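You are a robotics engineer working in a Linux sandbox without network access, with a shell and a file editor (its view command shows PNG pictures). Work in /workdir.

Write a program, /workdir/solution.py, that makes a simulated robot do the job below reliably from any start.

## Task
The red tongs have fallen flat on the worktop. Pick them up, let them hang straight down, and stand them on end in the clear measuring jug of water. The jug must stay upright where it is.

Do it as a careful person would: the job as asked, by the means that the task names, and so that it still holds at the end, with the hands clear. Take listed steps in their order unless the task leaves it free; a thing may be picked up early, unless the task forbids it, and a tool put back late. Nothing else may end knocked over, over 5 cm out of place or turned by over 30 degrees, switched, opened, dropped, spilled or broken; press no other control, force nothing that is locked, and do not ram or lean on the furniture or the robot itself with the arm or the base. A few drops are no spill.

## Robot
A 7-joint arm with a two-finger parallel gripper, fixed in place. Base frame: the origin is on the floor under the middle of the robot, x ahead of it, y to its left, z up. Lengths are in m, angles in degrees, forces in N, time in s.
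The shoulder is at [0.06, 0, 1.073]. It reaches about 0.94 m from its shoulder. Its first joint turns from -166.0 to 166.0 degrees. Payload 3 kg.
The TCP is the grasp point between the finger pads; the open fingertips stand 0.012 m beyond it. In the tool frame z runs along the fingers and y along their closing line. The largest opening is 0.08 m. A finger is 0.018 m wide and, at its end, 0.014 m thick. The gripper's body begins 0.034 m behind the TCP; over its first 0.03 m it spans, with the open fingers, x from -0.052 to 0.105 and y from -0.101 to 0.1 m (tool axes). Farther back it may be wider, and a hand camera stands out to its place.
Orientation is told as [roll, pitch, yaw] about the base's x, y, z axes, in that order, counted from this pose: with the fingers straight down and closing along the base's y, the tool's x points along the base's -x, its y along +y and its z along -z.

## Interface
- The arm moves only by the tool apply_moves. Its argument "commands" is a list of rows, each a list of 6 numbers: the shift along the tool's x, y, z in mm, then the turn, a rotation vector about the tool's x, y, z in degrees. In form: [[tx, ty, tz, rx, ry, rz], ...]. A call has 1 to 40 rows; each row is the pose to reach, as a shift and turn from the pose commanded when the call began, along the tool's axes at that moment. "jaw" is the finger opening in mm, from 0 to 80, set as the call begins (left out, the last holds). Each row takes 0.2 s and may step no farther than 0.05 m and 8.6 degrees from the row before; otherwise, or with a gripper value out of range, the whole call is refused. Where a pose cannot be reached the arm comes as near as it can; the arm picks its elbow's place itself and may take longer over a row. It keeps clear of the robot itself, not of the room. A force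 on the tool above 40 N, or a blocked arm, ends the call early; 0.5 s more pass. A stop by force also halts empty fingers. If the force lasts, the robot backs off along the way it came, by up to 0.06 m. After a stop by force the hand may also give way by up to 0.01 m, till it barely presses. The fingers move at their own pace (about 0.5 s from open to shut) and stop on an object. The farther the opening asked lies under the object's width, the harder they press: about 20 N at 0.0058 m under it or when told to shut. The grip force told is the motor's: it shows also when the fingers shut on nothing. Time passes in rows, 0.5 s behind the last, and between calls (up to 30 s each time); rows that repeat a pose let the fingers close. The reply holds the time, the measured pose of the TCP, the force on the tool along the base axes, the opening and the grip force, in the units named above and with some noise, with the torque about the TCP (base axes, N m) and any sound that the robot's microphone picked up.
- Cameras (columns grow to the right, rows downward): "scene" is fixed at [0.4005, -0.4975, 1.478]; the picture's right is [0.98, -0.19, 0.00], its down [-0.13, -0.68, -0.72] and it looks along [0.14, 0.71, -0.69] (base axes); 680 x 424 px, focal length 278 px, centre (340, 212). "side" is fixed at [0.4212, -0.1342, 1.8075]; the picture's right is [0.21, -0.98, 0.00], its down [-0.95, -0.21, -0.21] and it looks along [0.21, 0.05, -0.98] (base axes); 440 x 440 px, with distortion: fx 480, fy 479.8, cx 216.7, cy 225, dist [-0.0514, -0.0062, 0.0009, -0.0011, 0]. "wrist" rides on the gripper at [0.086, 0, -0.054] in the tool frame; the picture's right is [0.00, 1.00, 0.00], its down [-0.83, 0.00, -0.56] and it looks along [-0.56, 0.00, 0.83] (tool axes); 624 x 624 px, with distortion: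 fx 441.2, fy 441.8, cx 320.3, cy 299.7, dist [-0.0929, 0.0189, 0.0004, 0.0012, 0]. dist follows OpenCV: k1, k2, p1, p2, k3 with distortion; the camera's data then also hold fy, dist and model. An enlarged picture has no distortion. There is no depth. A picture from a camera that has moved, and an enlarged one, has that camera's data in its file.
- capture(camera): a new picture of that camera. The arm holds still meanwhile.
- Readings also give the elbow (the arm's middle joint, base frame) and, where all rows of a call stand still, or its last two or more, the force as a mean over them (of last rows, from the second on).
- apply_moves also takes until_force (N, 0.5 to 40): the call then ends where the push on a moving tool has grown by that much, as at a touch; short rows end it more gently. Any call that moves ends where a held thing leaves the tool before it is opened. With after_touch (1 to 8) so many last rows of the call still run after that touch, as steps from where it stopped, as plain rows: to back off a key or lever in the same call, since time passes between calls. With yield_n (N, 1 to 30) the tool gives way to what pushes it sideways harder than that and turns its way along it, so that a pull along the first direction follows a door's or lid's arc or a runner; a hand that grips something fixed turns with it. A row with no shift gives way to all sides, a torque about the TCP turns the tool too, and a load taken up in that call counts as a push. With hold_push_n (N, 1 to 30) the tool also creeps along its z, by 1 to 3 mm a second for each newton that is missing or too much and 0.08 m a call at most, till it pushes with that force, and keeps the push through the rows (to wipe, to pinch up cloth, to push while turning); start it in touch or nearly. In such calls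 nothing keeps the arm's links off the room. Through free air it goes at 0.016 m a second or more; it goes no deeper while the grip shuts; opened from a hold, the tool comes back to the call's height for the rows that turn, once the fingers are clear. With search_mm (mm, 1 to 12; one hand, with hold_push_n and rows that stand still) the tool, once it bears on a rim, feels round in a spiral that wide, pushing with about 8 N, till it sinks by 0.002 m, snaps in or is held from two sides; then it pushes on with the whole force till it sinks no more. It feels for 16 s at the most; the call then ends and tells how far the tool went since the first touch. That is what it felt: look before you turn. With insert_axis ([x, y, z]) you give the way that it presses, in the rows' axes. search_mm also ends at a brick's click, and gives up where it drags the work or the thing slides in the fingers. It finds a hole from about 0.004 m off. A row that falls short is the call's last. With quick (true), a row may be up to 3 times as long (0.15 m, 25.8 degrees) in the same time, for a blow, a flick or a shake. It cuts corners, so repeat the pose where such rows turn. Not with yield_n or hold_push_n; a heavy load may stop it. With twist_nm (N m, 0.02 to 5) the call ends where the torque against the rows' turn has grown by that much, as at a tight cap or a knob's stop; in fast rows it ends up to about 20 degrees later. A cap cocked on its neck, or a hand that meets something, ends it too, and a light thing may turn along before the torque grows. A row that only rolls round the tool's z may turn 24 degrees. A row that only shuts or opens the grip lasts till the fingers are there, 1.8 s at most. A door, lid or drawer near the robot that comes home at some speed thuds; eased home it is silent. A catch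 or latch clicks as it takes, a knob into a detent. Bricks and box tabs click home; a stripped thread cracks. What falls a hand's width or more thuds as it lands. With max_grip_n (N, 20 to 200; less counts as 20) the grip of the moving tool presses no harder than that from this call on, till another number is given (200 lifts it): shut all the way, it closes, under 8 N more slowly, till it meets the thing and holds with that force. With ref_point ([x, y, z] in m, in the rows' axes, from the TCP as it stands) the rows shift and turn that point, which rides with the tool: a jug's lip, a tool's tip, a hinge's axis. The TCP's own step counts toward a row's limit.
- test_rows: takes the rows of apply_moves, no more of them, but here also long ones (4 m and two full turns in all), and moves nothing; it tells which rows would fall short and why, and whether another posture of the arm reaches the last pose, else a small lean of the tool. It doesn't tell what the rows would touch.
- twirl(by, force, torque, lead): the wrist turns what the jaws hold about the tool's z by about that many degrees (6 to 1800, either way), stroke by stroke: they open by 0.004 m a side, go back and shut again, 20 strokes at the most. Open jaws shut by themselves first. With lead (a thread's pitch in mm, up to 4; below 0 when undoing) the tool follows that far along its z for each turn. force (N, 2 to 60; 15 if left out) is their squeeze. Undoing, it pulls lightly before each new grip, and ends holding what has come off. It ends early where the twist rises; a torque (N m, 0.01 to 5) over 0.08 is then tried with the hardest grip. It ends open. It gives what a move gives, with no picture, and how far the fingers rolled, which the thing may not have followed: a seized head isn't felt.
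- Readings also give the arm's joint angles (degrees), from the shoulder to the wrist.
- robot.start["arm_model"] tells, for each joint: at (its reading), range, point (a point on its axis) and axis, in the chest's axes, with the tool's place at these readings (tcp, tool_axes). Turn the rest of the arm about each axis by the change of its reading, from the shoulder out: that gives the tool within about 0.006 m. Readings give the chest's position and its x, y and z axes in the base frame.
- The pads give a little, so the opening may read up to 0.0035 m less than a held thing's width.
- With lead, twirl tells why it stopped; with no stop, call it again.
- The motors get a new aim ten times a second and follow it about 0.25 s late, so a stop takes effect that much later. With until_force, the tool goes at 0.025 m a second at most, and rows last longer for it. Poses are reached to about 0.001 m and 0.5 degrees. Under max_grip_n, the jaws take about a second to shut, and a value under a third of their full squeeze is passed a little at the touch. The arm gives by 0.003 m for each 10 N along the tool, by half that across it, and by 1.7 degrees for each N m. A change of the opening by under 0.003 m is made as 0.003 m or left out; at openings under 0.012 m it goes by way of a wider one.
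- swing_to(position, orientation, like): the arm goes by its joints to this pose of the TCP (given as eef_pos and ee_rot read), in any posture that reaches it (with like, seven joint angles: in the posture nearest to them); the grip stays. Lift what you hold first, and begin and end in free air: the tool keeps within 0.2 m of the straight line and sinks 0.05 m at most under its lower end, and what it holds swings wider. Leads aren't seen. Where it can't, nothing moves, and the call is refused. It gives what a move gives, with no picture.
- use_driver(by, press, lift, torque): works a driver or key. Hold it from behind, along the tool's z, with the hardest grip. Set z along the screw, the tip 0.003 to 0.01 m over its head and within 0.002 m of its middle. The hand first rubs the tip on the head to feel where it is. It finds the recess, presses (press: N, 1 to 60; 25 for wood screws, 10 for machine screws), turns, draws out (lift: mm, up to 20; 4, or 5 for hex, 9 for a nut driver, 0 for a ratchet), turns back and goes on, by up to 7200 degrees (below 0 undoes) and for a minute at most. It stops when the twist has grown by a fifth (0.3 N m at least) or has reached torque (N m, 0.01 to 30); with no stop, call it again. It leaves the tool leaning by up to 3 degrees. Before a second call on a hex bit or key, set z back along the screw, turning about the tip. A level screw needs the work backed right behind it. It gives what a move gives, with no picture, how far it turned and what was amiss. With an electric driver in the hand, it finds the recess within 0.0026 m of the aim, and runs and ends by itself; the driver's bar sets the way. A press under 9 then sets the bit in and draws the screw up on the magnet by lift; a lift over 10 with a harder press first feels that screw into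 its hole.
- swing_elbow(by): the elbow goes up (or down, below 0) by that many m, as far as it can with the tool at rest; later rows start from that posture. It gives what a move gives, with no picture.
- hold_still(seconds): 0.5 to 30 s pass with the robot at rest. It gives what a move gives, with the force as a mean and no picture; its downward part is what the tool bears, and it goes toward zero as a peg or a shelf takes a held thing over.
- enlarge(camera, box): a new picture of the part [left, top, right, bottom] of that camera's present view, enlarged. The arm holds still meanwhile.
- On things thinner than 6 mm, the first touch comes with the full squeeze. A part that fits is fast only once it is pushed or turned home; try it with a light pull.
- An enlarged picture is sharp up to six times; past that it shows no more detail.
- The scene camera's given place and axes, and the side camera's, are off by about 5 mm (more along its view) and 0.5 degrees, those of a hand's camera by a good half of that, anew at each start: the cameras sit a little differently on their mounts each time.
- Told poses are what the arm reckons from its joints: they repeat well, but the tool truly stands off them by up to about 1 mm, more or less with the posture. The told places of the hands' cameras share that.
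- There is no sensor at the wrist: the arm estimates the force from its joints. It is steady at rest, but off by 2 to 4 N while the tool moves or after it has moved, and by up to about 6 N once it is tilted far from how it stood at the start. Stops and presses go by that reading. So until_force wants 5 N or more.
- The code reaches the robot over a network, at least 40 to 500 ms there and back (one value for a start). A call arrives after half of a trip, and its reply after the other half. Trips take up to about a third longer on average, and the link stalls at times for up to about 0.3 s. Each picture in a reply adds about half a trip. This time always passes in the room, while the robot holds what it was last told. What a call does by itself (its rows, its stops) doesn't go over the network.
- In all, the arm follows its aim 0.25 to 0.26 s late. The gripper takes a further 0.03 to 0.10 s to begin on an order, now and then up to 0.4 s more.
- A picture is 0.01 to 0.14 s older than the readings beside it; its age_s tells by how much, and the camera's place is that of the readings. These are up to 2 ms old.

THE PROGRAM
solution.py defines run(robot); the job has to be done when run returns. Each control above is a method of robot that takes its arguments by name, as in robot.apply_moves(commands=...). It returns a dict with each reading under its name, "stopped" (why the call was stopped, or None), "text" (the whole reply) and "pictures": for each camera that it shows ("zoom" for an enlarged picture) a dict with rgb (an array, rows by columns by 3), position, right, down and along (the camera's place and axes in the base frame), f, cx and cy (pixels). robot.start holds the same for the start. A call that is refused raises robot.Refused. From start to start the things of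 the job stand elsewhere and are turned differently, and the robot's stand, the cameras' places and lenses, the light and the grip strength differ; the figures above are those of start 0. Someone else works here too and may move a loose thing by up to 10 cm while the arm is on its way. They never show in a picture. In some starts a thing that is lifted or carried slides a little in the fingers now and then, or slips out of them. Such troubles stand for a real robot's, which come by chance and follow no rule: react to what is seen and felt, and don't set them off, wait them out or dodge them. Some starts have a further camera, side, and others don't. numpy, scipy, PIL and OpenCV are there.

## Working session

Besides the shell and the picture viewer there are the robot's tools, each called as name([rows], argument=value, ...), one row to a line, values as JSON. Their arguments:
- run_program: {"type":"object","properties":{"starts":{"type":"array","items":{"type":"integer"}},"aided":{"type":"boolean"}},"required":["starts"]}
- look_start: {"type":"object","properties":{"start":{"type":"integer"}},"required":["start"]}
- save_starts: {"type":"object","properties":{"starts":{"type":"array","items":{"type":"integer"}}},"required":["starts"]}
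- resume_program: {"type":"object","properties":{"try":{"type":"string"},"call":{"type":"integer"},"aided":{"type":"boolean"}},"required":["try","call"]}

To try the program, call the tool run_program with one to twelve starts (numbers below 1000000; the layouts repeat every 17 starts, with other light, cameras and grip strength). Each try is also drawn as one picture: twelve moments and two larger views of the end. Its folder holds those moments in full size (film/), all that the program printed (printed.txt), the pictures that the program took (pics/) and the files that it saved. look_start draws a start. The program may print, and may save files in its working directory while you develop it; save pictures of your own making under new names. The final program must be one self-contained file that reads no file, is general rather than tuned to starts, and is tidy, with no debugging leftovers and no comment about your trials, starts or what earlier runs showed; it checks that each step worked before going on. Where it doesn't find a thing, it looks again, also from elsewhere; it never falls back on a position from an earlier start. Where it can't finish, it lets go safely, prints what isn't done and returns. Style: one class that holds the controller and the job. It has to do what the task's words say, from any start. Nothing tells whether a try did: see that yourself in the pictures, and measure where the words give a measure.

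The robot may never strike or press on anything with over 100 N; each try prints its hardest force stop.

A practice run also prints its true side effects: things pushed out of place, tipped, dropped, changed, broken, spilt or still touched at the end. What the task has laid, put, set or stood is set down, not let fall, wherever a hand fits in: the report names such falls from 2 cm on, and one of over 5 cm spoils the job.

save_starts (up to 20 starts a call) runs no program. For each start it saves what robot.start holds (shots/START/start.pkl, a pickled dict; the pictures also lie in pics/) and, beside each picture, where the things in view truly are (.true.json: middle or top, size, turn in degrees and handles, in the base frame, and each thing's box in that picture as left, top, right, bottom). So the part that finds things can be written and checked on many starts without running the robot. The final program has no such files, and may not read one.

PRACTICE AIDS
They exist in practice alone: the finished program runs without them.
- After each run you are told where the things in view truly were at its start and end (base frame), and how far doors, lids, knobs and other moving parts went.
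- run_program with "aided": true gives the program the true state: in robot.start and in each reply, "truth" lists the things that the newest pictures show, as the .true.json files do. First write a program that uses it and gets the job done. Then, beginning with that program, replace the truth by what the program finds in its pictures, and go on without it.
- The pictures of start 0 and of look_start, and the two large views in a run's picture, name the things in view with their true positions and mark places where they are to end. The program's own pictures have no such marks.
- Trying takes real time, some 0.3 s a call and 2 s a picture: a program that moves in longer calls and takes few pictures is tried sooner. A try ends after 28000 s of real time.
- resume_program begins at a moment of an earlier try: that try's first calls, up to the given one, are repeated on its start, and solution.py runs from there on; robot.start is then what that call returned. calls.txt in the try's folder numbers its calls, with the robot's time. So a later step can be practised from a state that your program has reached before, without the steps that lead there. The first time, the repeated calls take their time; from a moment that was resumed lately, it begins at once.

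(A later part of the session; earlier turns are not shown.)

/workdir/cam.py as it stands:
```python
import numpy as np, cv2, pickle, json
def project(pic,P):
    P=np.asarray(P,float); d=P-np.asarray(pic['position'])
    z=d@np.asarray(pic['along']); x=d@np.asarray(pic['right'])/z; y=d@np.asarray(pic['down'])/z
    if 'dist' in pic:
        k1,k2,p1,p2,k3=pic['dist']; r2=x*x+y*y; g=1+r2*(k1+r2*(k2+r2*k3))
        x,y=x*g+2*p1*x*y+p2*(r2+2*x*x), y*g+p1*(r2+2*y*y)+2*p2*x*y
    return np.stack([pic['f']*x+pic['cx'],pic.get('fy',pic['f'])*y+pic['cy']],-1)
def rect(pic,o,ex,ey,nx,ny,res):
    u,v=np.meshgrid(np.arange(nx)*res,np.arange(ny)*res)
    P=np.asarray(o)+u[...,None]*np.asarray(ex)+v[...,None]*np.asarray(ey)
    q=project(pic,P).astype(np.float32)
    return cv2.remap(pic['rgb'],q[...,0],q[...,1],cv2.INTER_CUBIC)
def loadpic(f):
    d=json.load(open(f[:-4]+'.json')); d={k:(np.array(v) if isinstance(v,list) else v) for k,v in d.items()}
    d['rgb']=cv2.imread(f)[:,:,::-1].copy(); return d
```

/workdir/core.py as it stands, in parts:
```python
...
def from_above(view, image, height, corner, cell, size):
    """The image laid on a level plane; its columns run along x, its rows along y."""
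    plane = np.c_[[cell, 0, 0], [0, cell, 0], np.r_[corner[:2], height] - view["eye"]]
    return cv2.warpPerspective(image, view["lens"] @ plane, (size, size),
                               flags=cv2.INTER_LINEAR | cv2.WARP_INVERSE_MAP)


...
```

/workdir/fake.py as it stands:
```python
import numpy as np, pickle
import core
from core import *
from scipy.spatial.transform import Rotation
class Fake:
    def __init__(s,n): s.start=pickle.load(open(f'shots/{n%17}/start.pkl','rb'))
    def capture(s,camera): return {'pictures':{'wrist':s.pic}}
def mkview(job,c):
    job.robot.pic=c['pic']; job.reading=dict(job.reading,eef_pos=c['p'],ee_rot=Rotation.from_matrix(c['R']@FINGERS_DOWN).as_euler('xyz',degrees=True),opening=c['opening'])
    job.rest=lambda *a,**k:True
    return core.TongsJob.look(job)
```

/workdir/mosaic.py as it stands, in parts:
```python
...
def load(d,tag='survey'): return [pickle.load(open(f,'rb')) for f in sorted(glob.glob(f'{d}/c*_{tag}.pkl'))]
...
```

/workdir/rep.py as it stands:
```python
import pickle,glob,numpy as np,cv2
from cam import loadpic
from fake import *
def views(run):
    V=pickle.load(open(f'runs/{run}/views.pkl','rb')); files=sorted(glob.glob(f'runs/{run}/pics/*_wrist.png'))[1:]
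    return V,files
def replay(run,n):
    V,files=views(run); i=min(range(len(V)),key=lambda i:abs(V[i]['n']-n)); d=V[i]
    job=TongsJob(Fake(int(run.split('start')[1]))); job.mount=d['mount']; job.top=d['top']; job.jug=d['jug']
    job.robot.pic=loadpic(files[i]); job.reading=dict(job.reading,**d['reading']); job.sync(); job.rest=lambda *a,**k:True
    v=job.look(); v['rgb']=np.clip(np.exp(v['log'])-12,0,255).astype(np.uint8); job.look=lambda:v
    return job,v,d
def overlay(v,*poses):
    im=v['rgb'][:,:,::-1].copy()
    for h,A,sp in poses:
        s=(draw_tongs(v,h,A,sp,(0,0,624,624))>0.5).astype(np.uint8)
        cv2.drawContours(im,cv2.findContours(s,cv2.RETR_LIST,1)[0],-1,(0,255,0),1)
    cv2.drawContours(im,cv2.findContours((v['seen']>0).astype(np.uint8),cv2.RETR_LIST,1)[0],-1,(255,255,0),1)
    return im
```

```bash
cd /workdir; (cat core.py debug.py; echo "SCENS=['near','near','near','out']"; cat drop.py) > solution.py
```

```text
(no output)
```

run_program(starts=[180,181,182,183,184,185,186,187,188,189,190,191], aided=true)

```text
start 180: the program ran to its end; ended at 244 s after 135 calls; force stops 0; side effects: none; picture: runs/034_start180/film.png
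truly, at the start (base frame, m): tongs middle [0.269, 0.476, 0.915], turned -80.0 degrees; kitchen scale middle [0.679, 0.156, 0.909], turned -41.0 degrees; kitchen scale tare button middle [0.664, 0.055, 0.919], slid to -0.0 (shut 0.0, open 0.002); measuring jug middle [0.593, 0.45, 0.972], turned -127.0 degrees
truly, at the end (base frame, m): tongs middle [0.604, 0.448, 1.039], turned -33.0 degrees; measuring jug middle [0.593, 0.45, 0.972], turned -127.0 degrees; sunflower oil bottle middle [0.849, 0.41, 1.036], turned -25.0 degrees; kitchen scale middle [0.679, 0.156, 0.909], turned -41.0 degrees
truly, parts that move: kitchen scale tare button slides from 0 (shut) to 2 (open) mm: -0 at the start, -0 to -0 on the way, -0 at the end; dial turns from 0 (shut) to 355 (open) degrees: 0 at the start, 0 to 0 on the way, 0 at the end
Done: the tongs stand in the jug.

start 181: the program ran to its end; ended at 154 s after 112 calls; force stops 0; side effects: none; picture: runs/034_start181/film.png
truly, at the start (base frame, m): tongs middle [0.665, 0.122, 0.915], turned 135.0 degrees; measuring jug middle [0.62, -0.183, 0.972], turned 42.0 degrees
truly, at the end (base frame, m): tongs middle [0.606, -0.208, 1.039], turned -121.0 degrees; measuring jug middle [0.619, -0.184, 0.972], turned 42.0 degrees
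truly, parts that move: kitchen scale tare button slides from 0 (shut) to 2 (open) mm: -0 at the start, -0 to -0 on the way, -0 at the end
Done: the tongs stand in the jug.

start 182: the program ran to its end; ended at 150 s after 102 calls; force stops 0; side effects: none; picture: runs/034_start182/film.png
truly, at the start (base frame, m): tongs middle [0.663, 0.109, 0.915], turned 117.0 degrees; measuring jug top [0.813, -0.202, 0.904], turned -141.0 degrees
truly, at the end (base frame, m): tongs middle [0.801, -0.212, 1.039], turned -88.0 degrees; measuring jug middle [0.802, -0.211, 0.972], turned -141.0 degrees; kitchen scale tare button middle [0.758, -0.481, 0.919], slid to -0.0 (shut 0.0, open 0.002); kitchen scale middle [0.84, -0.42, 0.909], turned -86.0 degrees
truly, parts that move: kitchen scale tare button slides from 0 (shut) to 2 (open) mm: -0 at the start, -0 to -0 on the way, -0 at the end; top pan unit pan drawer slides from 0 (shut) to 475 (open) mm: 0 at the start, 0 to 0 on the way, 0 at the end
Done: the tongs stand in the jug.

start 183: the program ran to its end; ended at 247 s after 153 calls; force stops 0; side effects: baking dish was pushed out of place; board was pushed out of place; tomato was pushed out of place; tomato was pushed out of place; picture: runs/034_start183/film.png
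truly, at the start (base frame, m): tongs middle [0.635, 0.29, 0.913], turned -46.0 degrees
truly, at the end (base frame, m): tongs middle [0.644, -0.238, 1.039], turned -99.0 degrees; measuring jug middle [0.652, -0.216, 0.972], turned 103.0 degrees
truly, parts that move: kitchen scale tare button slides from 0 (shut) to 2 (open) mm: -0 at the start, -0 to -0 on the way, -0 at the end; right middle cupboard door turns from 0 (shut) to 108 (open) degrees: 0 at the start, 0 to 0 on the way, 0 at the end; top pan unit pan drawer slides from 0 (shut) to 475 (open) mm: 0 at the start, 0 to 0 on the way, 0 at the end
Done: the tongs stand in the jug.

start 184: the program ran to its end; ended at 347 s after 196 calls; force stops 0; side effects: none; picture: runs/034_start184/film.png
truly, at the start (base frame, m): tongs middle [0.789, 0.249, 0.915], turned -62.0 degrees
truly, at the end (base frame, m): tongs middle [0.895, -0.16, 1.039], turned -103.0 degrees; measuring jug middle [0.914, -0.143, 0.972], turned 16.0 degrees; kitchen scale middle [0.84, -0.47, 0.909], turned -86.0 degrees
truly, parts that move: top pan unit pan drawer slides from 0 (shut) to 475 (open) mm: 0 at the start, 0 to 0 on the way, 0 at the end; middle pan unit pan drawer slides from 0 (shut) to 475 (open) mm: 0 at the start, 0 to 0 on the way, 0 at the end; kitchen scale tare button slides from 0 (shut) to 2 (open) mm: -0 at the start, -0 to -0 on the way, -0 at the end; dial turns from 0 (shut) to 355 (open) degrees: 0 at the start, 0 to 0 on the way, 0 at the end
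Done: the tongs stand in the jug.

start 185: the program ran to its end; ended at 360 s after 188 calls; force stops 0; side effects: pepper bowl was pushed out of place; picture: runs/034_start185/film.png
truly, at the start (base frame, m): tongs middle [0.704, 0.28, 0.915], turned -86.0 degrees; measuring jug middle [0.653, -0.275, 0.972], turned -15.0 degrees
truly, at the end (base frame, m): tongs middle [0.593, -0.265, 1.033], turned -26.0 degrees; measuring jug middle [0.653, -0.275, 0.972], turned -15.0 degrees
truly, parts that move: kitchen scale tare button slides from 0 (shut) to 2 (open) mm: -0 at the start, -0 to -0 on the way, -0 at the end
Done: the tongs stand in the jug.

start 186: the program ran to its end; ended at 318 s after 186 calls; force stops 0; side effects: none; picture: runs/034_start186/film.png
truly, at the start (base frame, m): tongs middle [0.621, 0.422, 0.915], turned -87.0 degrees
truly, at the end (base frame, m): tongs middle [0.681, 0.121, 1.039], turned -76.0 degrees; measuring jug middle [0.686, 0.149, 0.972], turned 75.0 degrees
truly, parts that move: kitchen scale tare button slides from 0 (shut) to 2 (open) mm: -0 at the start, -0 to -0 on the way, -0 at the end; left middle cupboard door turns from 0 (shut) to 108 (open) degrees: 0 at the start, 0 to 0 on the way, 0 at the end; top pan unit pan drawer slides from 0 (shut) to 475 (open) mm: 0 at the start, 0 to 0 on the way, 0 at the end
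Done: the tongs stand in the jug.

start 187: the program ran to its end; ended at 309 s after 156 calls; force stops 0; side effects: none; picture: runs/034_start187/film.png
truly, at the start (base frame, m): tongs middle [0.751, 0.059, 0.915], turned 71.0 degrees; measuring jug middle [0.632, -0.286, 0.972], turned 5.0 degrees
truly, at the end (base frame, m): tongs middle [0.614, -0.296, 1.039], turned -126.0 degrees; measuring jug middle [0.632, -0.285, 0.972], turned 5.0 degrees
truly, parts that move: kitchen scale tare button slides from 0 (shut) to 2 (open) mm: -0 at the start, -0 to -0 on the way, -0 at the end; top pan unit pan drawer slides from 0 (shut) to 475 (open) mm: 0 at the start, 0 to 0 on the way, 0 at the end
Done: the tongs stand in the jug.

start 188: the program ran to its end; ended at 244 s after 154 calls; force stops 0; side effects: none; picture: runs/034_start188/film.png
truly, at the start (base frame, m): tongs middle [0.158, 0.72, 0.915], turned -45.0 degrees; measuring jug top [0.611, 0.477, 0.904], turned 26.0 degrees; stock cube middle [0.335, 0.767, 0.923], turned -45.0 degrees; pepper bowl middle [0.385, 0.727, 0.937], turned -45.0 degrees; red pepper half middle [0.304, 0.821, 0.934], turned -42.0 degrees; paprika bowl middle [0.381, 0.816, 0.937], turned -45.0 degrees; spring onion middle [0.257, 0.918, 0.923], turned -117.0 degrees; tomato middle [0.242, 0.92, 0.941]; spring onion middle [0.276, 0.905, 0.922], turned -114.0 degrees; chopping board middle [0.352, 0.848, 0.909], turned -33.0 degrees; spring onion middle [0.295, 0.903, 0.922], turned -107.0 degrees; yellow pepper half middle [0.324, 0.888, 0.933], turned -117.0 degrees
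truly, at the end (base frame, m): tongs middle [0.618, 0.466, 1.039], turned -57.0 degrees; lid middle [0.848, 0.481, 1.167], turned -25.0 degrees; measuring jug middle [0.624, 0.483, 0.972], turned 26.0 degrees; sunflower oil bottle middle [0.848, 0.481, 1.036], turned -25.0 degrees; kitchen scale middle [0.679, 0.227, 0.909], turned -41.0 degrees; kitchen scale tare button middle [0.664, 0.126, 0.919], slid to -0.0 (shut 0.0, open 0.002)
truly, parts that move: kitchen scale tare button slides from 0 (shut) to 2 (open) mm: -0 at the start, -0 to -0 on the way, -0 at the end; dial turns from 0 (shut) to 355 (open) degrees: 0 at the start, 0 to 0 on the way, 0 at the end
Done: the tongs stand in the jug.

start 189: the program ran to its end; ended at 250 s after 137 calls; force stops 0; side effects: none; picture: runs/034_start189/film.png
truly, at the start (base frame, m): tongs middle [0.642, 0.253, 0.915], turned -45.0 degrees
truly, at the end (base frame, m): tongs middle [0.695, -0.174, 1.039], turned -95.0 degrees; measuring jug middle [0.685, -0.151, 0.972], turned 154.0 degrees
truly, parts that move: kitchen scale tare button slides from 0 (shut) to 2 (open) mm: -0 at the start, -0 to -0 on the way, -0 at the end; right middle cupboard door turns from 0 (shut) to 108 (open) degrees: 0 at the start, 0 to 0 on the way, 0 at the end; top pan unit pan drawer slides from 0 (shut) to 475 (open) mm: 0 at the start, 0 to 0 on the way, 0 at the end; middle pan unit pan drawer slides from 0 (shut) to 475 (open) mm: 0 at the start, 0 to 0 on the way, 0 at the end
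Done: the tongs stand in the jug.

start 190: the program ran to its end; ended at 225 s after 136 calls; force stops 0; side effects: none; picture: runs/034_start190/film.png
truly, at the start (base frame, m): tongs middle [0.757, 0.138, 0.915], turned 91.0 degrees
truly, at the end (base frame, m): tongs middle [0.704, -0.16, 1.039], turned -104.0 degrees; measuring jug middle [0.698, -0.152, 0.972], turned -125.0 degrees
truly, parts that move: kitchen scale tare button slides from 0 (shut) to 2 (open) mm: -0 at the start, -0 to -0 on the way, -0 at the end; right middle cupboard door turns from 0 (shut) to 108 (open) degrees: 0 at the start, 0 to 0 on the way, 0 at the end
Done: the tongs stand in the jug.

start 191: the program ran to its end; ended at 983 s after 534 calls; force stops 0; side effects: none; picture: runs/034_start191/film.png
truly, at the start (base frame, m): tongs middle [0.686, 0.157, 0.915], turned -146.0 degrees; measuring jug middle [0.765, -0.18, 0.972], turned -112.0 degrees
truly, at the end (base frame, m): tongs middle [0.786, -0.093, 0.937], turned -161.0 degrees; measuring jug middle [0.771, -0.176, 0.972], turned -110.0 degrees; pepper bowl middle [0.937, 0.092, 0.937], turned -90.0 degrees; stock cube middle [0.929, 0.156, 0.923], turned -90.0 degrees
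truly, parts that move: kitchen scale tare button slides from 0 (shut) to 2 (open) mm: -0 at the start, -0 to -0 on the way, -0 at the end; top pan unit pan drawer slides from 0 (shut) to 475 (open) mm: 0 at the start, 0 to 0 on the way, 0 at the end
Not done: the tongs don't stand in the jug.
```

```bash
cd /workdir; head -qn1 runs/034_start*/log.txt | paste -sd' '; python sm.py 034 | cut -c1-400; for s in 183 185 191; do echo == $s; grep -v '^ *fit' runs/034_start$s/log.txt | grep -v -E 'jug\?|tongs_stayed True|back_off|measure_grip|pinch' | cut -c1-215 | head -22; done
```

```text
SCEN near SCEN near SCEN near SCEN near SCEN near SCEN near SCEN near SCEN near SCEN near SCEN near SCEN near SCEN out
180 surveyT shift#48 shift#76 raiseT#105 standT#122 | hang ['0.3'] tl 0 seen 0
181 surveyT !!STOP52(left) raiseF#52 raiseT#82 standT#99 | hang ['0.2'] tl 0 seen 0
182 surveyT reach_dF#43 shift#43 raiseT#72 standT#89 | hang ['0.1'] tl 0 seen 0
183 surveyT shift#47 reach_dF#66 shift#66 !!STOP93(force) shift#94 raiseT#123 standT#140 | hang ['0.5'] tl 0 seen 0
184 surveyT !!STOP51(left) shift#51 shift#82 shift#109 shift#136 raiseT#165 standT#182 | hang ['0.1'] tl 0 seen 0
185 surveyT reach_dF#46 shift#46 !!STOP72(left) shift#72 shift#101 shift#128 raiseT#158 standT#175 | hang ['0.3'] tl 25 seen 25
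186 surveyT reach_dF#45 shift#45 shift#75 !!STOP101(force) shift#102 shift#129 raiseT#156 standT#173 | hang ['0.1'] tl 0 seen 0
187 surveyT !!STOP40(force) reach_dF#40 shift#40 shift#70 shift#97 raiseT#126 standT#143 | hang ['0.2'] tl 0 seen 0
188 surveyT reach_dF#39 shift#39 shift#67 shift#94 raiseT#123 standT#140 | hang ['0.1'] tl 0 seen 0
189 surveyT !!STOP48(force) shift#49 !!STOP77(force) !!SHORT78 shift#78 raiseT#107 standT#124 | hang ['0.2'] tl 0 seen 0
190 surveyT shift#49 !!STOP76(force) shift#77 raiseT#106 standT#123 | hang ['0.2'] tl 0 seen 0
191 surveyT reach_dF#39 shift#39 raiseT#68 standF#78 !!STOP93(force) reach_dF#93 toppl#93 !!STOP109(force) reach_dF#109 toppl#109 !!STOP125(force) reach_dF#125 toppl#125 !!STOP141(force) reach_dF#141 toppl#141 !!STOP157(force) reach_dF#157 toppl#157 !!STOP173(force) reach_dF#173 toppl#173 !!STOP189(force) reach_dF#189 toppl#189 !!STOP205(force) reach_dF#205 toppl#205 !!STOP221(force) reach_dF#221 
== 183
SCEN near
  find_tongs True h[0.5365 0.3716 0.9082] e1[0.70 -0.72 0.04] e3z1.00 yaw-45.9 #28 t38 o80.0 g0 p[0.582 0.168 1.288] q[-20 120 -12 -171] T[0.635 0.290 0.913] y-46 tl2 z0.893
survey True top0.8995824776005912 jug[ 0.65603553 -0.22929256  0.89958248] #28 t38 o80.0 g0 p[0.582 0.168 1.288] q[-20 120 -12 -171] T[0.635 0.290 0.913] y-46 tl2 z0.893
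  plan_shift  along0.05 tz-0.96 to[0.681 0.025 0.915] spin-12 lift0.03 #28 t38 o80.0 g0 p[0.582 0.168 1.288] q[-20 120 -12 -171] T[0.635 0.290 0.913] y-46 tl2 z0.893
  reach_down True  #41 t62 o56.0 g0 p[0.571 0.335 0.922] q[-26 107 -2 83] T[0.635 0.290 0.913] y-46 tl2 z0.893
shift_tongs None  #47 t74 o56.2 g0 p[0.708 -0.018 0.929] q[-34 104 6 56] T[0.753 -0.081 0.915] y-63 tl0 z0.9
find_tongs True h[0.6846 0.0263 0.9170] e1[0.45 -0.89 -0.01] e3z1.00 yaw-63.4 #57 t89 o56.2 g0 p[0.646 -0.161 1.288] q[-3 110 -2 -179] T[0.753 -0.081 0.915] y-63 tl0 z0.9
  plan_shift  along0.05 tz-1.00 to[0.753 -0.036 0.915] spin170 lift0.03 #57 t89 o56.2 g0 p[0.646 -0.161 1.288] q[-3 110 -2 -179] T[0.753 -0.081 0.915] y-63 tl0 z0.9
    tongs_stayed False h[0.6828 0.0259 0.9170] e1[0.45 -0.90 -0.01] e3z1.00 yaw-63.5 #66 t110 o56.2 g0 p[0.705 -0.018 0.971] q[-1 105 3 60] T[0.756 -0.029 0.915] y-63 tl0 z0.9
  reach_down False  #66 t110 o56.2 g0 p[0.705 -0.018 0.971] q[-1 105 3 60] T[0.756 -0.029 0.915] y-63 tl0 z0.9
shift_tongs None  #66 t110 o56.2 g0 p[0.705 -0.018 0.971] q[-1 105 3 60] T[0.756 -0.029 0.915] y-63 tl0 z0.9
find_tongs True h[0.6869 0.0777 0.9154] e1[0.45 -0.89 0.00] e3z1.00 yaw-63.1 #75 t124 o56.2 g0 p[0.639 -0.165 1.288] q[-23 111 -7 -175] T[0.756 -0.029 0.915] y-63 tl0 z0.9
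  plan_shift  along0.08 tz-1.00 to[0.816 -0.064 0.915] spin170 lift0.03 #75 t124 o56.2 g0 p[0.639 -0.165 1.288] q[-23 111 -7 -175] T[0.756 -0.029 0.915] y-63 tl0 z0.9
  reach_down True  #88 t152 o62.1 g0 p[0.721 0.005 0.916] q[-5 98 1 63] T[0.756 -0.029 0.915] y-63 tl0 z0.9
  !!STOP 93 apply_moves stopped in row 7: the force on the tool changed by as much as was asked; the commanded pos [0.792 0.013 0.921] F [0.1 -1.5 2.7] o 0.0124 8
shift_tongs None  #94 t165 o62.4 g0 p[0.792 0.013 0.921] q[22 79 -17 -97] T[0.770 0.040 0.915] y105 tl0 z0.9
find_tongs True h[0.8176 -0.0794 0.9137] e1[-0.26 0.97 0.01] e3z1.00 yaw104.8 #103 t176 o62.4 g0 p[0.686 0.145 1.288] q[11 104 1 -180] T[0.770 0.040 0.915] y105 tl0 z0.9
  reach_down True  #116 t196 o56.4 g0 p[0.812 -0.062 0.925] q[0 70 -0 -109] T[0.770 0.040 0.915] y105 tl0 z0.9
raise_tongs True  #123 t206 o16.8 g21 p[0.782 0.049 1.123] q[3 62 -2 -100] T[0.764 0.107 1.025] y95 tl60 z0.9
  bring_near True  #127 t212 o16.4 g21 p[0.776 -0.029 1.145] q[11 61 -6 -164] T[0.718 -0.014 1.046] y153 tl60 z0.921
  hang_straight True  #130 t215 o16.4 g21 p[0.776 -0.028 1.179] q[12 96 -8 -172] T[0.773 -0.031 1.063] y87 tl90 z0.927
  carry_to True  #131 t219 o17.0 g21 p[0.658 -0.231 1.324] q[3 92 -2 -176] T[0.653 -0.236 1.202] y76 tl89 z1.067
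== 185
SCEN near
  find_tongs True h[0.6801 0.4061 0.9148] e1[0.08 -1.00 0.01] e3z1.00 yaw-85.5 #37 t65 o80.0 g0 p[0.648 0.165 1.288] q[-22 110 -6 -176] T[0.704 0.280 0.915] y-86 tl0 z0.9
survey True top0.8993388906342433 jug[ 0.64020682 -0.27251504  0.89933889] #37 t65 o80.0 g0 p[0.648 0.165 1.288] q[-22 110 -6 -176] T[0.704 0.280 0.915] y-86 tl0 z0.9
  plan_shift  along0.02 tz-1.00 to[0.822 -0.160 0.914] spin-99 lift0.175 #37 t65 o80.0 g0 p[0.648 0.165 1.288] q[-22 110 -6 -176] T[0.704 0.280 0.915] y-86 tl0 z0.9
    tongs_stayed False h[0.6804 0.4041 0.9148] e1[0.08 -1.00 0.01] e3z1.00 yaw-85.5 #46 t85 o56.0 g0 p[0.682 0.384 0.970] q[-1 78 -0 -62] T[0.707 0.375 0.915] y-78 tl0 z0.9
  reach_down False  #46 t85 o56.0 g0 p[0.682 0.384 0.970] q[-1 78 -0 -62] T[0.707 0.375 0.915] y-78 tl0 z0.9
shift_tongs None  #46 t85 o56.0 g0 p[0.682 0.384 0.970] q[-1 78 -0 -62] T[0.707 0.375 0.915] y-78 tl0 z0.9
find_tongs True h[0.6671 0.4976 0.9134] e1[0.21 -0.98 0.01] e3z1.00 yaw-78.1 #56 t101 o56.0 g0 p[0.650 0.162 1.288] q[-12 110 -4 -177] T[0.707 0.375 0.915] y-78 tl0 z0.9
  plan_shift  along0.05 tz-0.90 to[0.865 -0.188 0.914] spin-112 lift0.175 #56 t101 o56.0 g0 p[0.650 0.162 1.288] q[-12 110 -4 -177] T[0.707 0.375 0.915] y-78 tl0 z0.9
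  reach_down True  #69 t128 o55.9 g0 p[0.678 0.448 0.929] q[-6 95 -2 -62] T[0.707 0.375 0.915] y-78 tl0 z0.9
  !!STOP 72 apply_moves stopped in row 4: the held thing left the tool; the commanded pose is now the measured one [0.678 0.449 0.987] F [0.5 -1.4 -1.5] o 0.0 None
shift_tongs None  #72 t133 o0.0 g24 p[0.678 0.449 0.987] q[-6 94 -3 -62] T[0.746 0.383 0.915] y-78 tl0 z0.9
find_tongs True h[0.7053 0.5051 0.9123] e1[0.21 -0.98 0.03] e3z1.00 yaw-77.7 #82 t150 o55.8 g0 p[0.668 0.246 1.288] q[-7 101 -0 -180] T[0.746 0.383 0.915] y-78 tl0 z0.9
  plan_shift  along0.05 tz-0.93 to[0.866 -0.148 0.914] spin-112 lift0.03 #82 t150 o55.8 g0 p[0.668 0.246 1.288] q[-7 101 -0 -180] T[0.746 0.383 0.915] y-78 tl0 z0.9
  reach_down True  #95 t177 o55.6 g0 p[0.715 0.457 0.927] q[-4 81 -1 -66] T[0.746 0.383 0.915] y-78 tl0 z0.9
shift_tongs None  #101 t195 o55.5 g0 p[0.816 -0.139 0.928] q[-39 74 8 2] T[0.736 -0.171 0.915] y-175 tl0 z0.9
find_tongs True h[0.8626 -0.1459 0.9161] e1[-1.00 -0.09 -0.00] e3z1.00 yaw-175.0 #110 t210 o56.2 g0 p[0.644 -0.207 1.288] q[-23 108 -5 -177] T[0.736 -0.171 0.915] y-175 tl0 z0.9
  plan_shift  along0.05 tz-1.00 to[0.772 -0.055 0.914] spin-60 lift0.03 #110 t210 o56.2 g0 p[0.644 -0.207 1.288] q[-23 108 -5 -177] T[0.736 -0.171 0.915] y-175 tl0 z0.9
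  reach_down True  #123 t238 o56.2 g0 p[0.813 -0.150 0.916] q[31 63 -26 -185] T[0.736 -0.171 0.915] y-175 tl0 z0.9
shift_tongs None  #128 t250 o55.6 g0 p[0.744 -0.014 0.916] q[27 94 -19 -115] T[0.685 0.039 0.915] y126 tl0 z0.9
find_tongs True h[0.7733 -0.0540 0.9146] e1[-0.60 0.80 0.00] e3z1.00 yaw126.6 #138 t266 o55.6 g0 p[0.611 0.127 1.288] q[-12 118 -7 -176] T[0.685 0.039 0.915] y126 tl0 z0.9
  reach_down True  #151 t292 o55.6 g0 p[0.761 -0.038 0.923] q[2 89 -2 -128] T[0.685 0.039 0.915] y126 tl0 z0.9
== 191
SCEN out
  find_tongs True h[0.7851 0.2394 0.9151] e1[-0.83 -0.55 -0.00] e3z1.00 yaw-146.4 #30 t48 o79.9 g0 p[0.625 0.065 1.289] q[-16 117 -8 -174] T[0.686 0.157 0.915] y-146 tl0 z0.9
survey True top0.8988368059921524 jug[ 0.77450314 -0.16455466  0.89883681] #30 t48 o79.9 g0 p[0.625 0.065 1.289] q[-16 117 -8 -174] T[0.686 0.157 0.915] y-146 tl0 z0.9
  plan_shift  along0.08 tz-1.00 to[0.753 0.063 0.914] spin-100 lift0.03 #30 t48 o79.9 g0 p[0.625 0.065 1.289] q[-16 117 -8 -174] T[0.686 0.157 0.915] y-146 tl0 z0.9
    tongs_stayed False h[0.7845 0.2390 0.9151] e1[-0.83 -0.55 -0.00] e3z1.00 yaw-146.4 #39 t68 o62.2 g0 p[0.717 0.195 0.970] q[23 92 -14 -189] T[0.699 0.080 0.915] y-178 tl0 z0.9
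  reach_down False  #39 t68 o62.2 g0 p[0.717 0.195 0.970] q[23 92 -14 -189] T[0.699 0.080 0.915] y-178 tl0 z0.9
shift_tongs None  #39 t68 o62.2 g0 p[0.717 0.195 0.970] q[23 92 -14 -189] T[0.699 0.080 0.915] y-178 tl0 z0.9
find_tongs True h[0.8272 0.0992 0.9144] e1[-1.00 -0.04 0.00] e3z1.00 yaw-177.9 #48 t80 o62.2 g0 p[0.624 0.064 1.288] q[-17 117 -9 -174] T[0.699 0.080 0.915] y-178 tl0 z0.9
  reach_down True  #61 t104 o55.9 g0 p[0.806 0.097 0.923] q[4 71 -4 -173] T[0.699 0.080 0.915] y-178 tl0 z0.9
raise_tongs True  #68 t115 o15.5 g38 p[0.692 0.094 1.121] q[7 92 -2 -172] T[0.631 0.092 1.025] y169 tl60 z0.9
  bring_near True  #72 t122 o15.5 g38 p[0.773 0.001 1.142] q[0 64 -0 -166] T[0.716 0.015 1.045] y153 tl61 z0.919
  hang_straight True  #75 t125 o15.5 g38 p[0.777 0.002 1.175] q[1 97 -4 -173] T[0.771 0.002 1.062] y91 tl89 z0.925
  carry_to True  #76 t129 o15.5 g37 p[0.778 -0.077 1.319] q[-1 71 -3 -175] T[0.773 -0.078 1.206] y83 tl90 z1.07
  DROP out #76 t129 o15.5 g37 p[0.778 -0.077 1.319] q[-1 71 -3 -175] T[0.773 -0.078 1.206] y83 tl90 z1.07
stand_in_jug False  #78 t132 o0.0 g30 p[0.778 -0.078 1.319] q[-1 71 -3 -175] T[0.787 -0.095 0.937] y-161 tl90 z0.9
find_tongs True h[0.9056 -0.0547 0.9117] e1[-0.94 -0.32 0.11] e3z0.01 yaw-161.4 #86 t141 o55.9 g0 p[0.676 -0.168 1.289] q[-6 104 -1 -179] T[0.787 -0.095 0.937] y-161 tl90 z0.9
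    !!STOP 93 apply_moves stopped in row 2: the force on the tool changed by as much as was asked; the commanded pos [0.793 -0.093 1.057] F [-1.5 -0.9 1.1] o 0.0759 9
  reach_down False  #93 t157 o75.9 g0 p[0.793 -0.093 1.057] q[-1 67 1 -26] T[0.787 -0.095 0.937] y-161 tl90 z0.9
topple None  #93 t157 o75.9 g0 p[0.793 -0.093 1.057] q[-1 67 1 -26] T[0.787 -0.095 0.937] y-161 tl90 z0.9
find_tongs True h[0.9058 -0.0546 0.9115] e1[-0.94 -0.32 0.11] e3z0.02 yaw-161.4 #102 t170 o75.9 g0 p[0.718 0.022 1.287] q[9 100 0 -180] T[0.787 -0.095 0.937] y-161 tl90 z0.9
    !!STOP 109 apply_moves stopped in row 2: the force on the tool changed by as much as was asked; the commanded pos [0.793 -0.093 1.057] F [-0.6 0.9 1.9] o 0.0755 9
  reach_down False  #109 t186 o75.5 g0 p[0.793 -0.093 1.057] q[-2 66 1 -26] T[0.786 -0.095 0.937] y-161 tl91 z0.9
```

View /workdir/runs/034_start183/film.png

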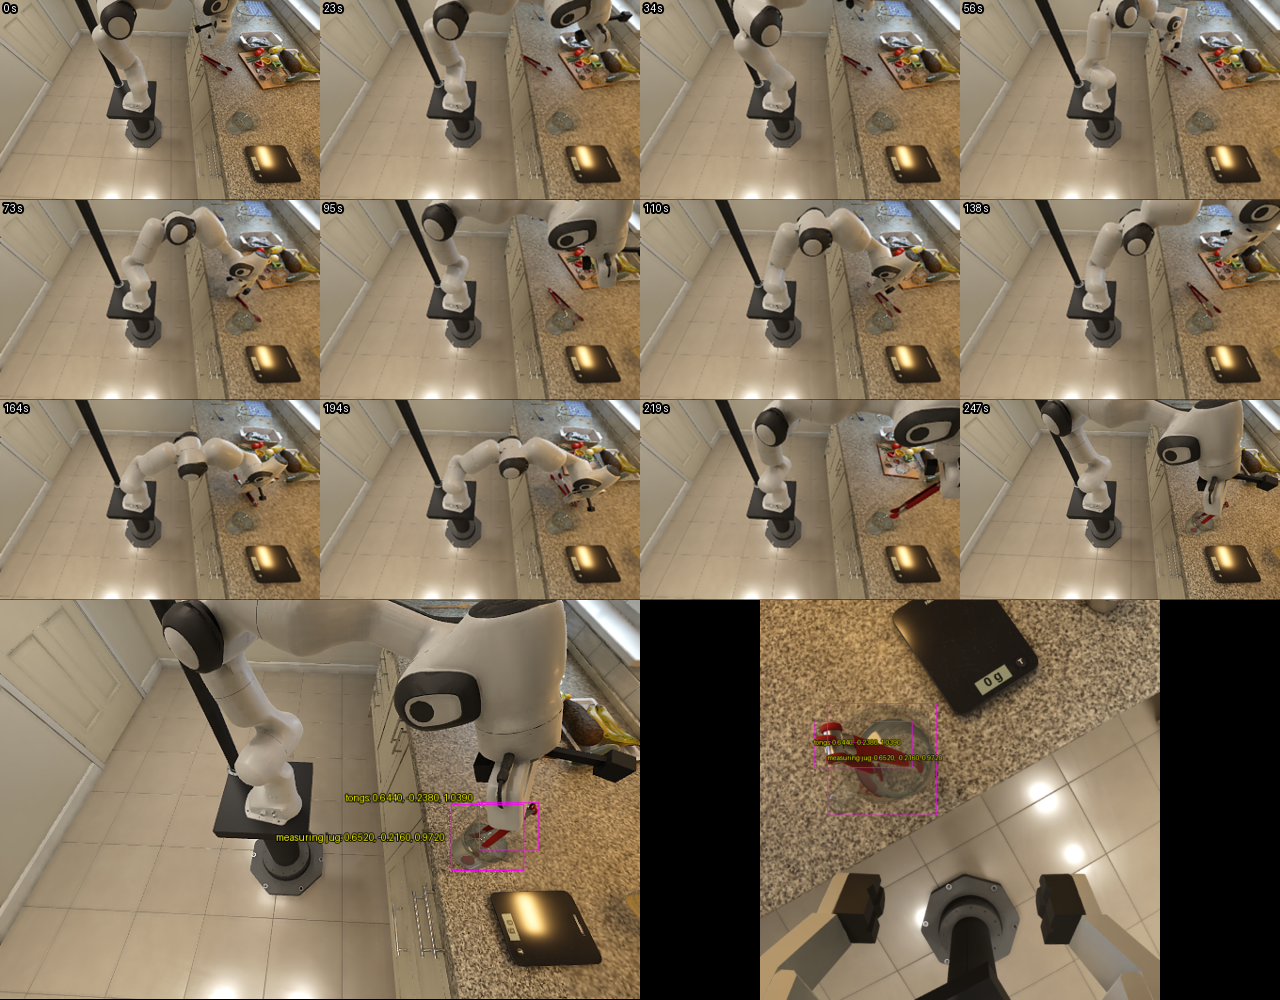

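```bash
cd /workdir; ls runs/034_start183/film runs/034_start185/film | head -40; python - <<'E'
from PIL import Image,ImageDraw
import glob,pickle
for s in (183,185):
    V=pickle.load(open(f'runs/034_start{s}/views.pkl','rb')); F=sorted(glob.glob(f'runs/034_start{s}/pics/*_wrist.png'))[1:]
    sel=[(d['n'],f) for d,f in zip(V,F) if d['reading']['eef_pos'][2]>1.27 and d['top']][:12]
    W=Image.new('RGB',(1560,520))
    for i,(n,f) in enumerate(sel):
        im=Image.open(f).resize((260,260)); ImageDraw.Draw(im).text((3,3),f'{s} #{n}',fill='yellow'); W.paste(im,((i%6)*260,(i//6)*260))
    W.save(f'v/w{s}.png')
W=Image.new('RGB',(1560,1040)); W.paste(Image.open('v/w183.png'),(0,0)); W.paste(Image.open('v/w185.png'),(0,520)); W.save('v/e.png')
E
```

```text
runs/034_start183/film:
00_0s.png
01_23s.png
02_34s.png
03_56s.png
04_73s.png
05_95s.png
06_110s.png
07_138s.png
08_164s.png
09_194s.png
10_219s.png
11_247s.png

runs/034_start185/film:
00_0s.png
01_19s.png
02_45s.png
03_65s.png
04_90s.png
05_120s.png
06_143s.png
07_185s.png
08_219s.png
09_259s.png
10_322s.png
11_360s.png
```

View /workdir/v/e.png

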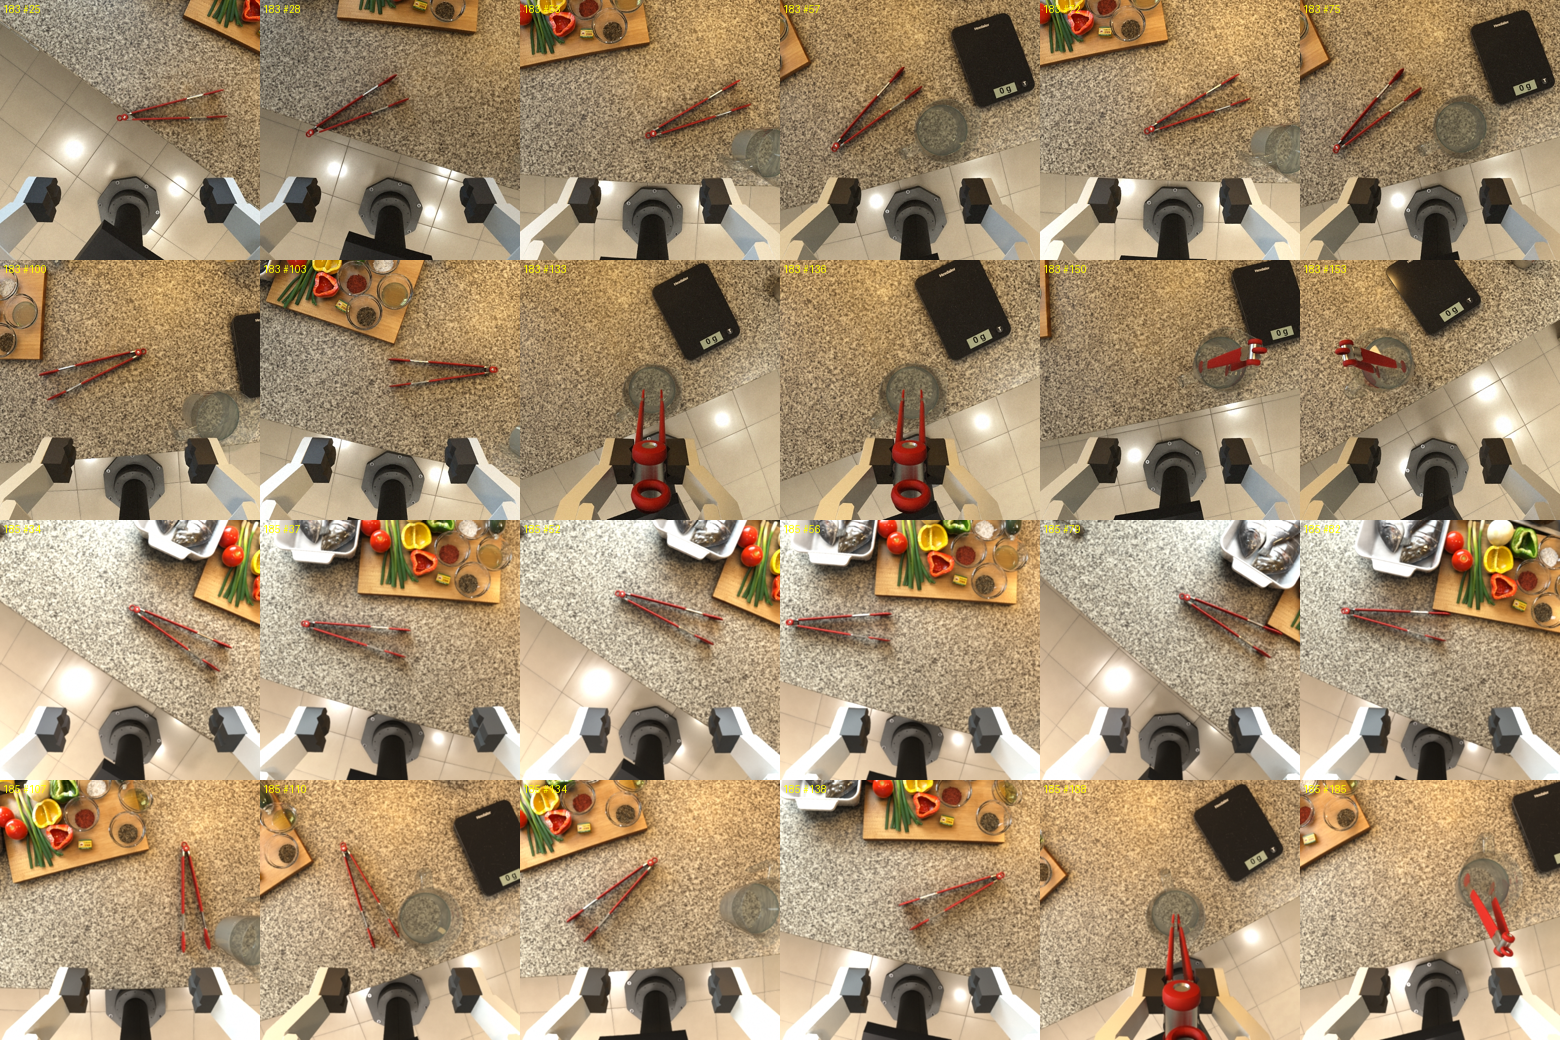

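```bash
cd /workdir; cat > t12.py <<'E'
from rep import *
import sys
rows=[]
for run,ns in (('034_start183',(28,53,72,100,103,150)),('034_start185',(37,82,107,110,134,138))):
    r=[]
    for n in ns:
        job,v,d=replay(run,n)
        im=from_above(v,v['rgb'],0.92,np.array([0.6,-0.15]),0.0025,260)[::-1,:,::-1].copy()
        cv2.putText(im,f'{run[-3:]} #{d["n"]}',(3,14),0,0.5,(0,255,255))
        for k in range(0,260,40): im[k,::4]=255; im[::4,k]=255
        r.append(im)
    rows.append(np.hstack(r))
cv2.imwrite('v/e.png',np.vstack(rows))
E
python t12.py; python - <<'E'
from PIL import Image
W=Image.new('RGB',(1400,900))
for i,f in enumerate(('07_138s','08_164s','09_194s','10_219s','11_247s','00_0s')):
    im=Image.open(f'/workdir/runs/034_start183/film/{f}.png'); w,h=im.size
    W.paste(im.crop((int(w*.55),0,w,int(h*.65))).resize((466,420)),((i%3)*466,(i//3)*430))
W.save('/workdir/v/b.png')
E
```

```text
(no output)
```

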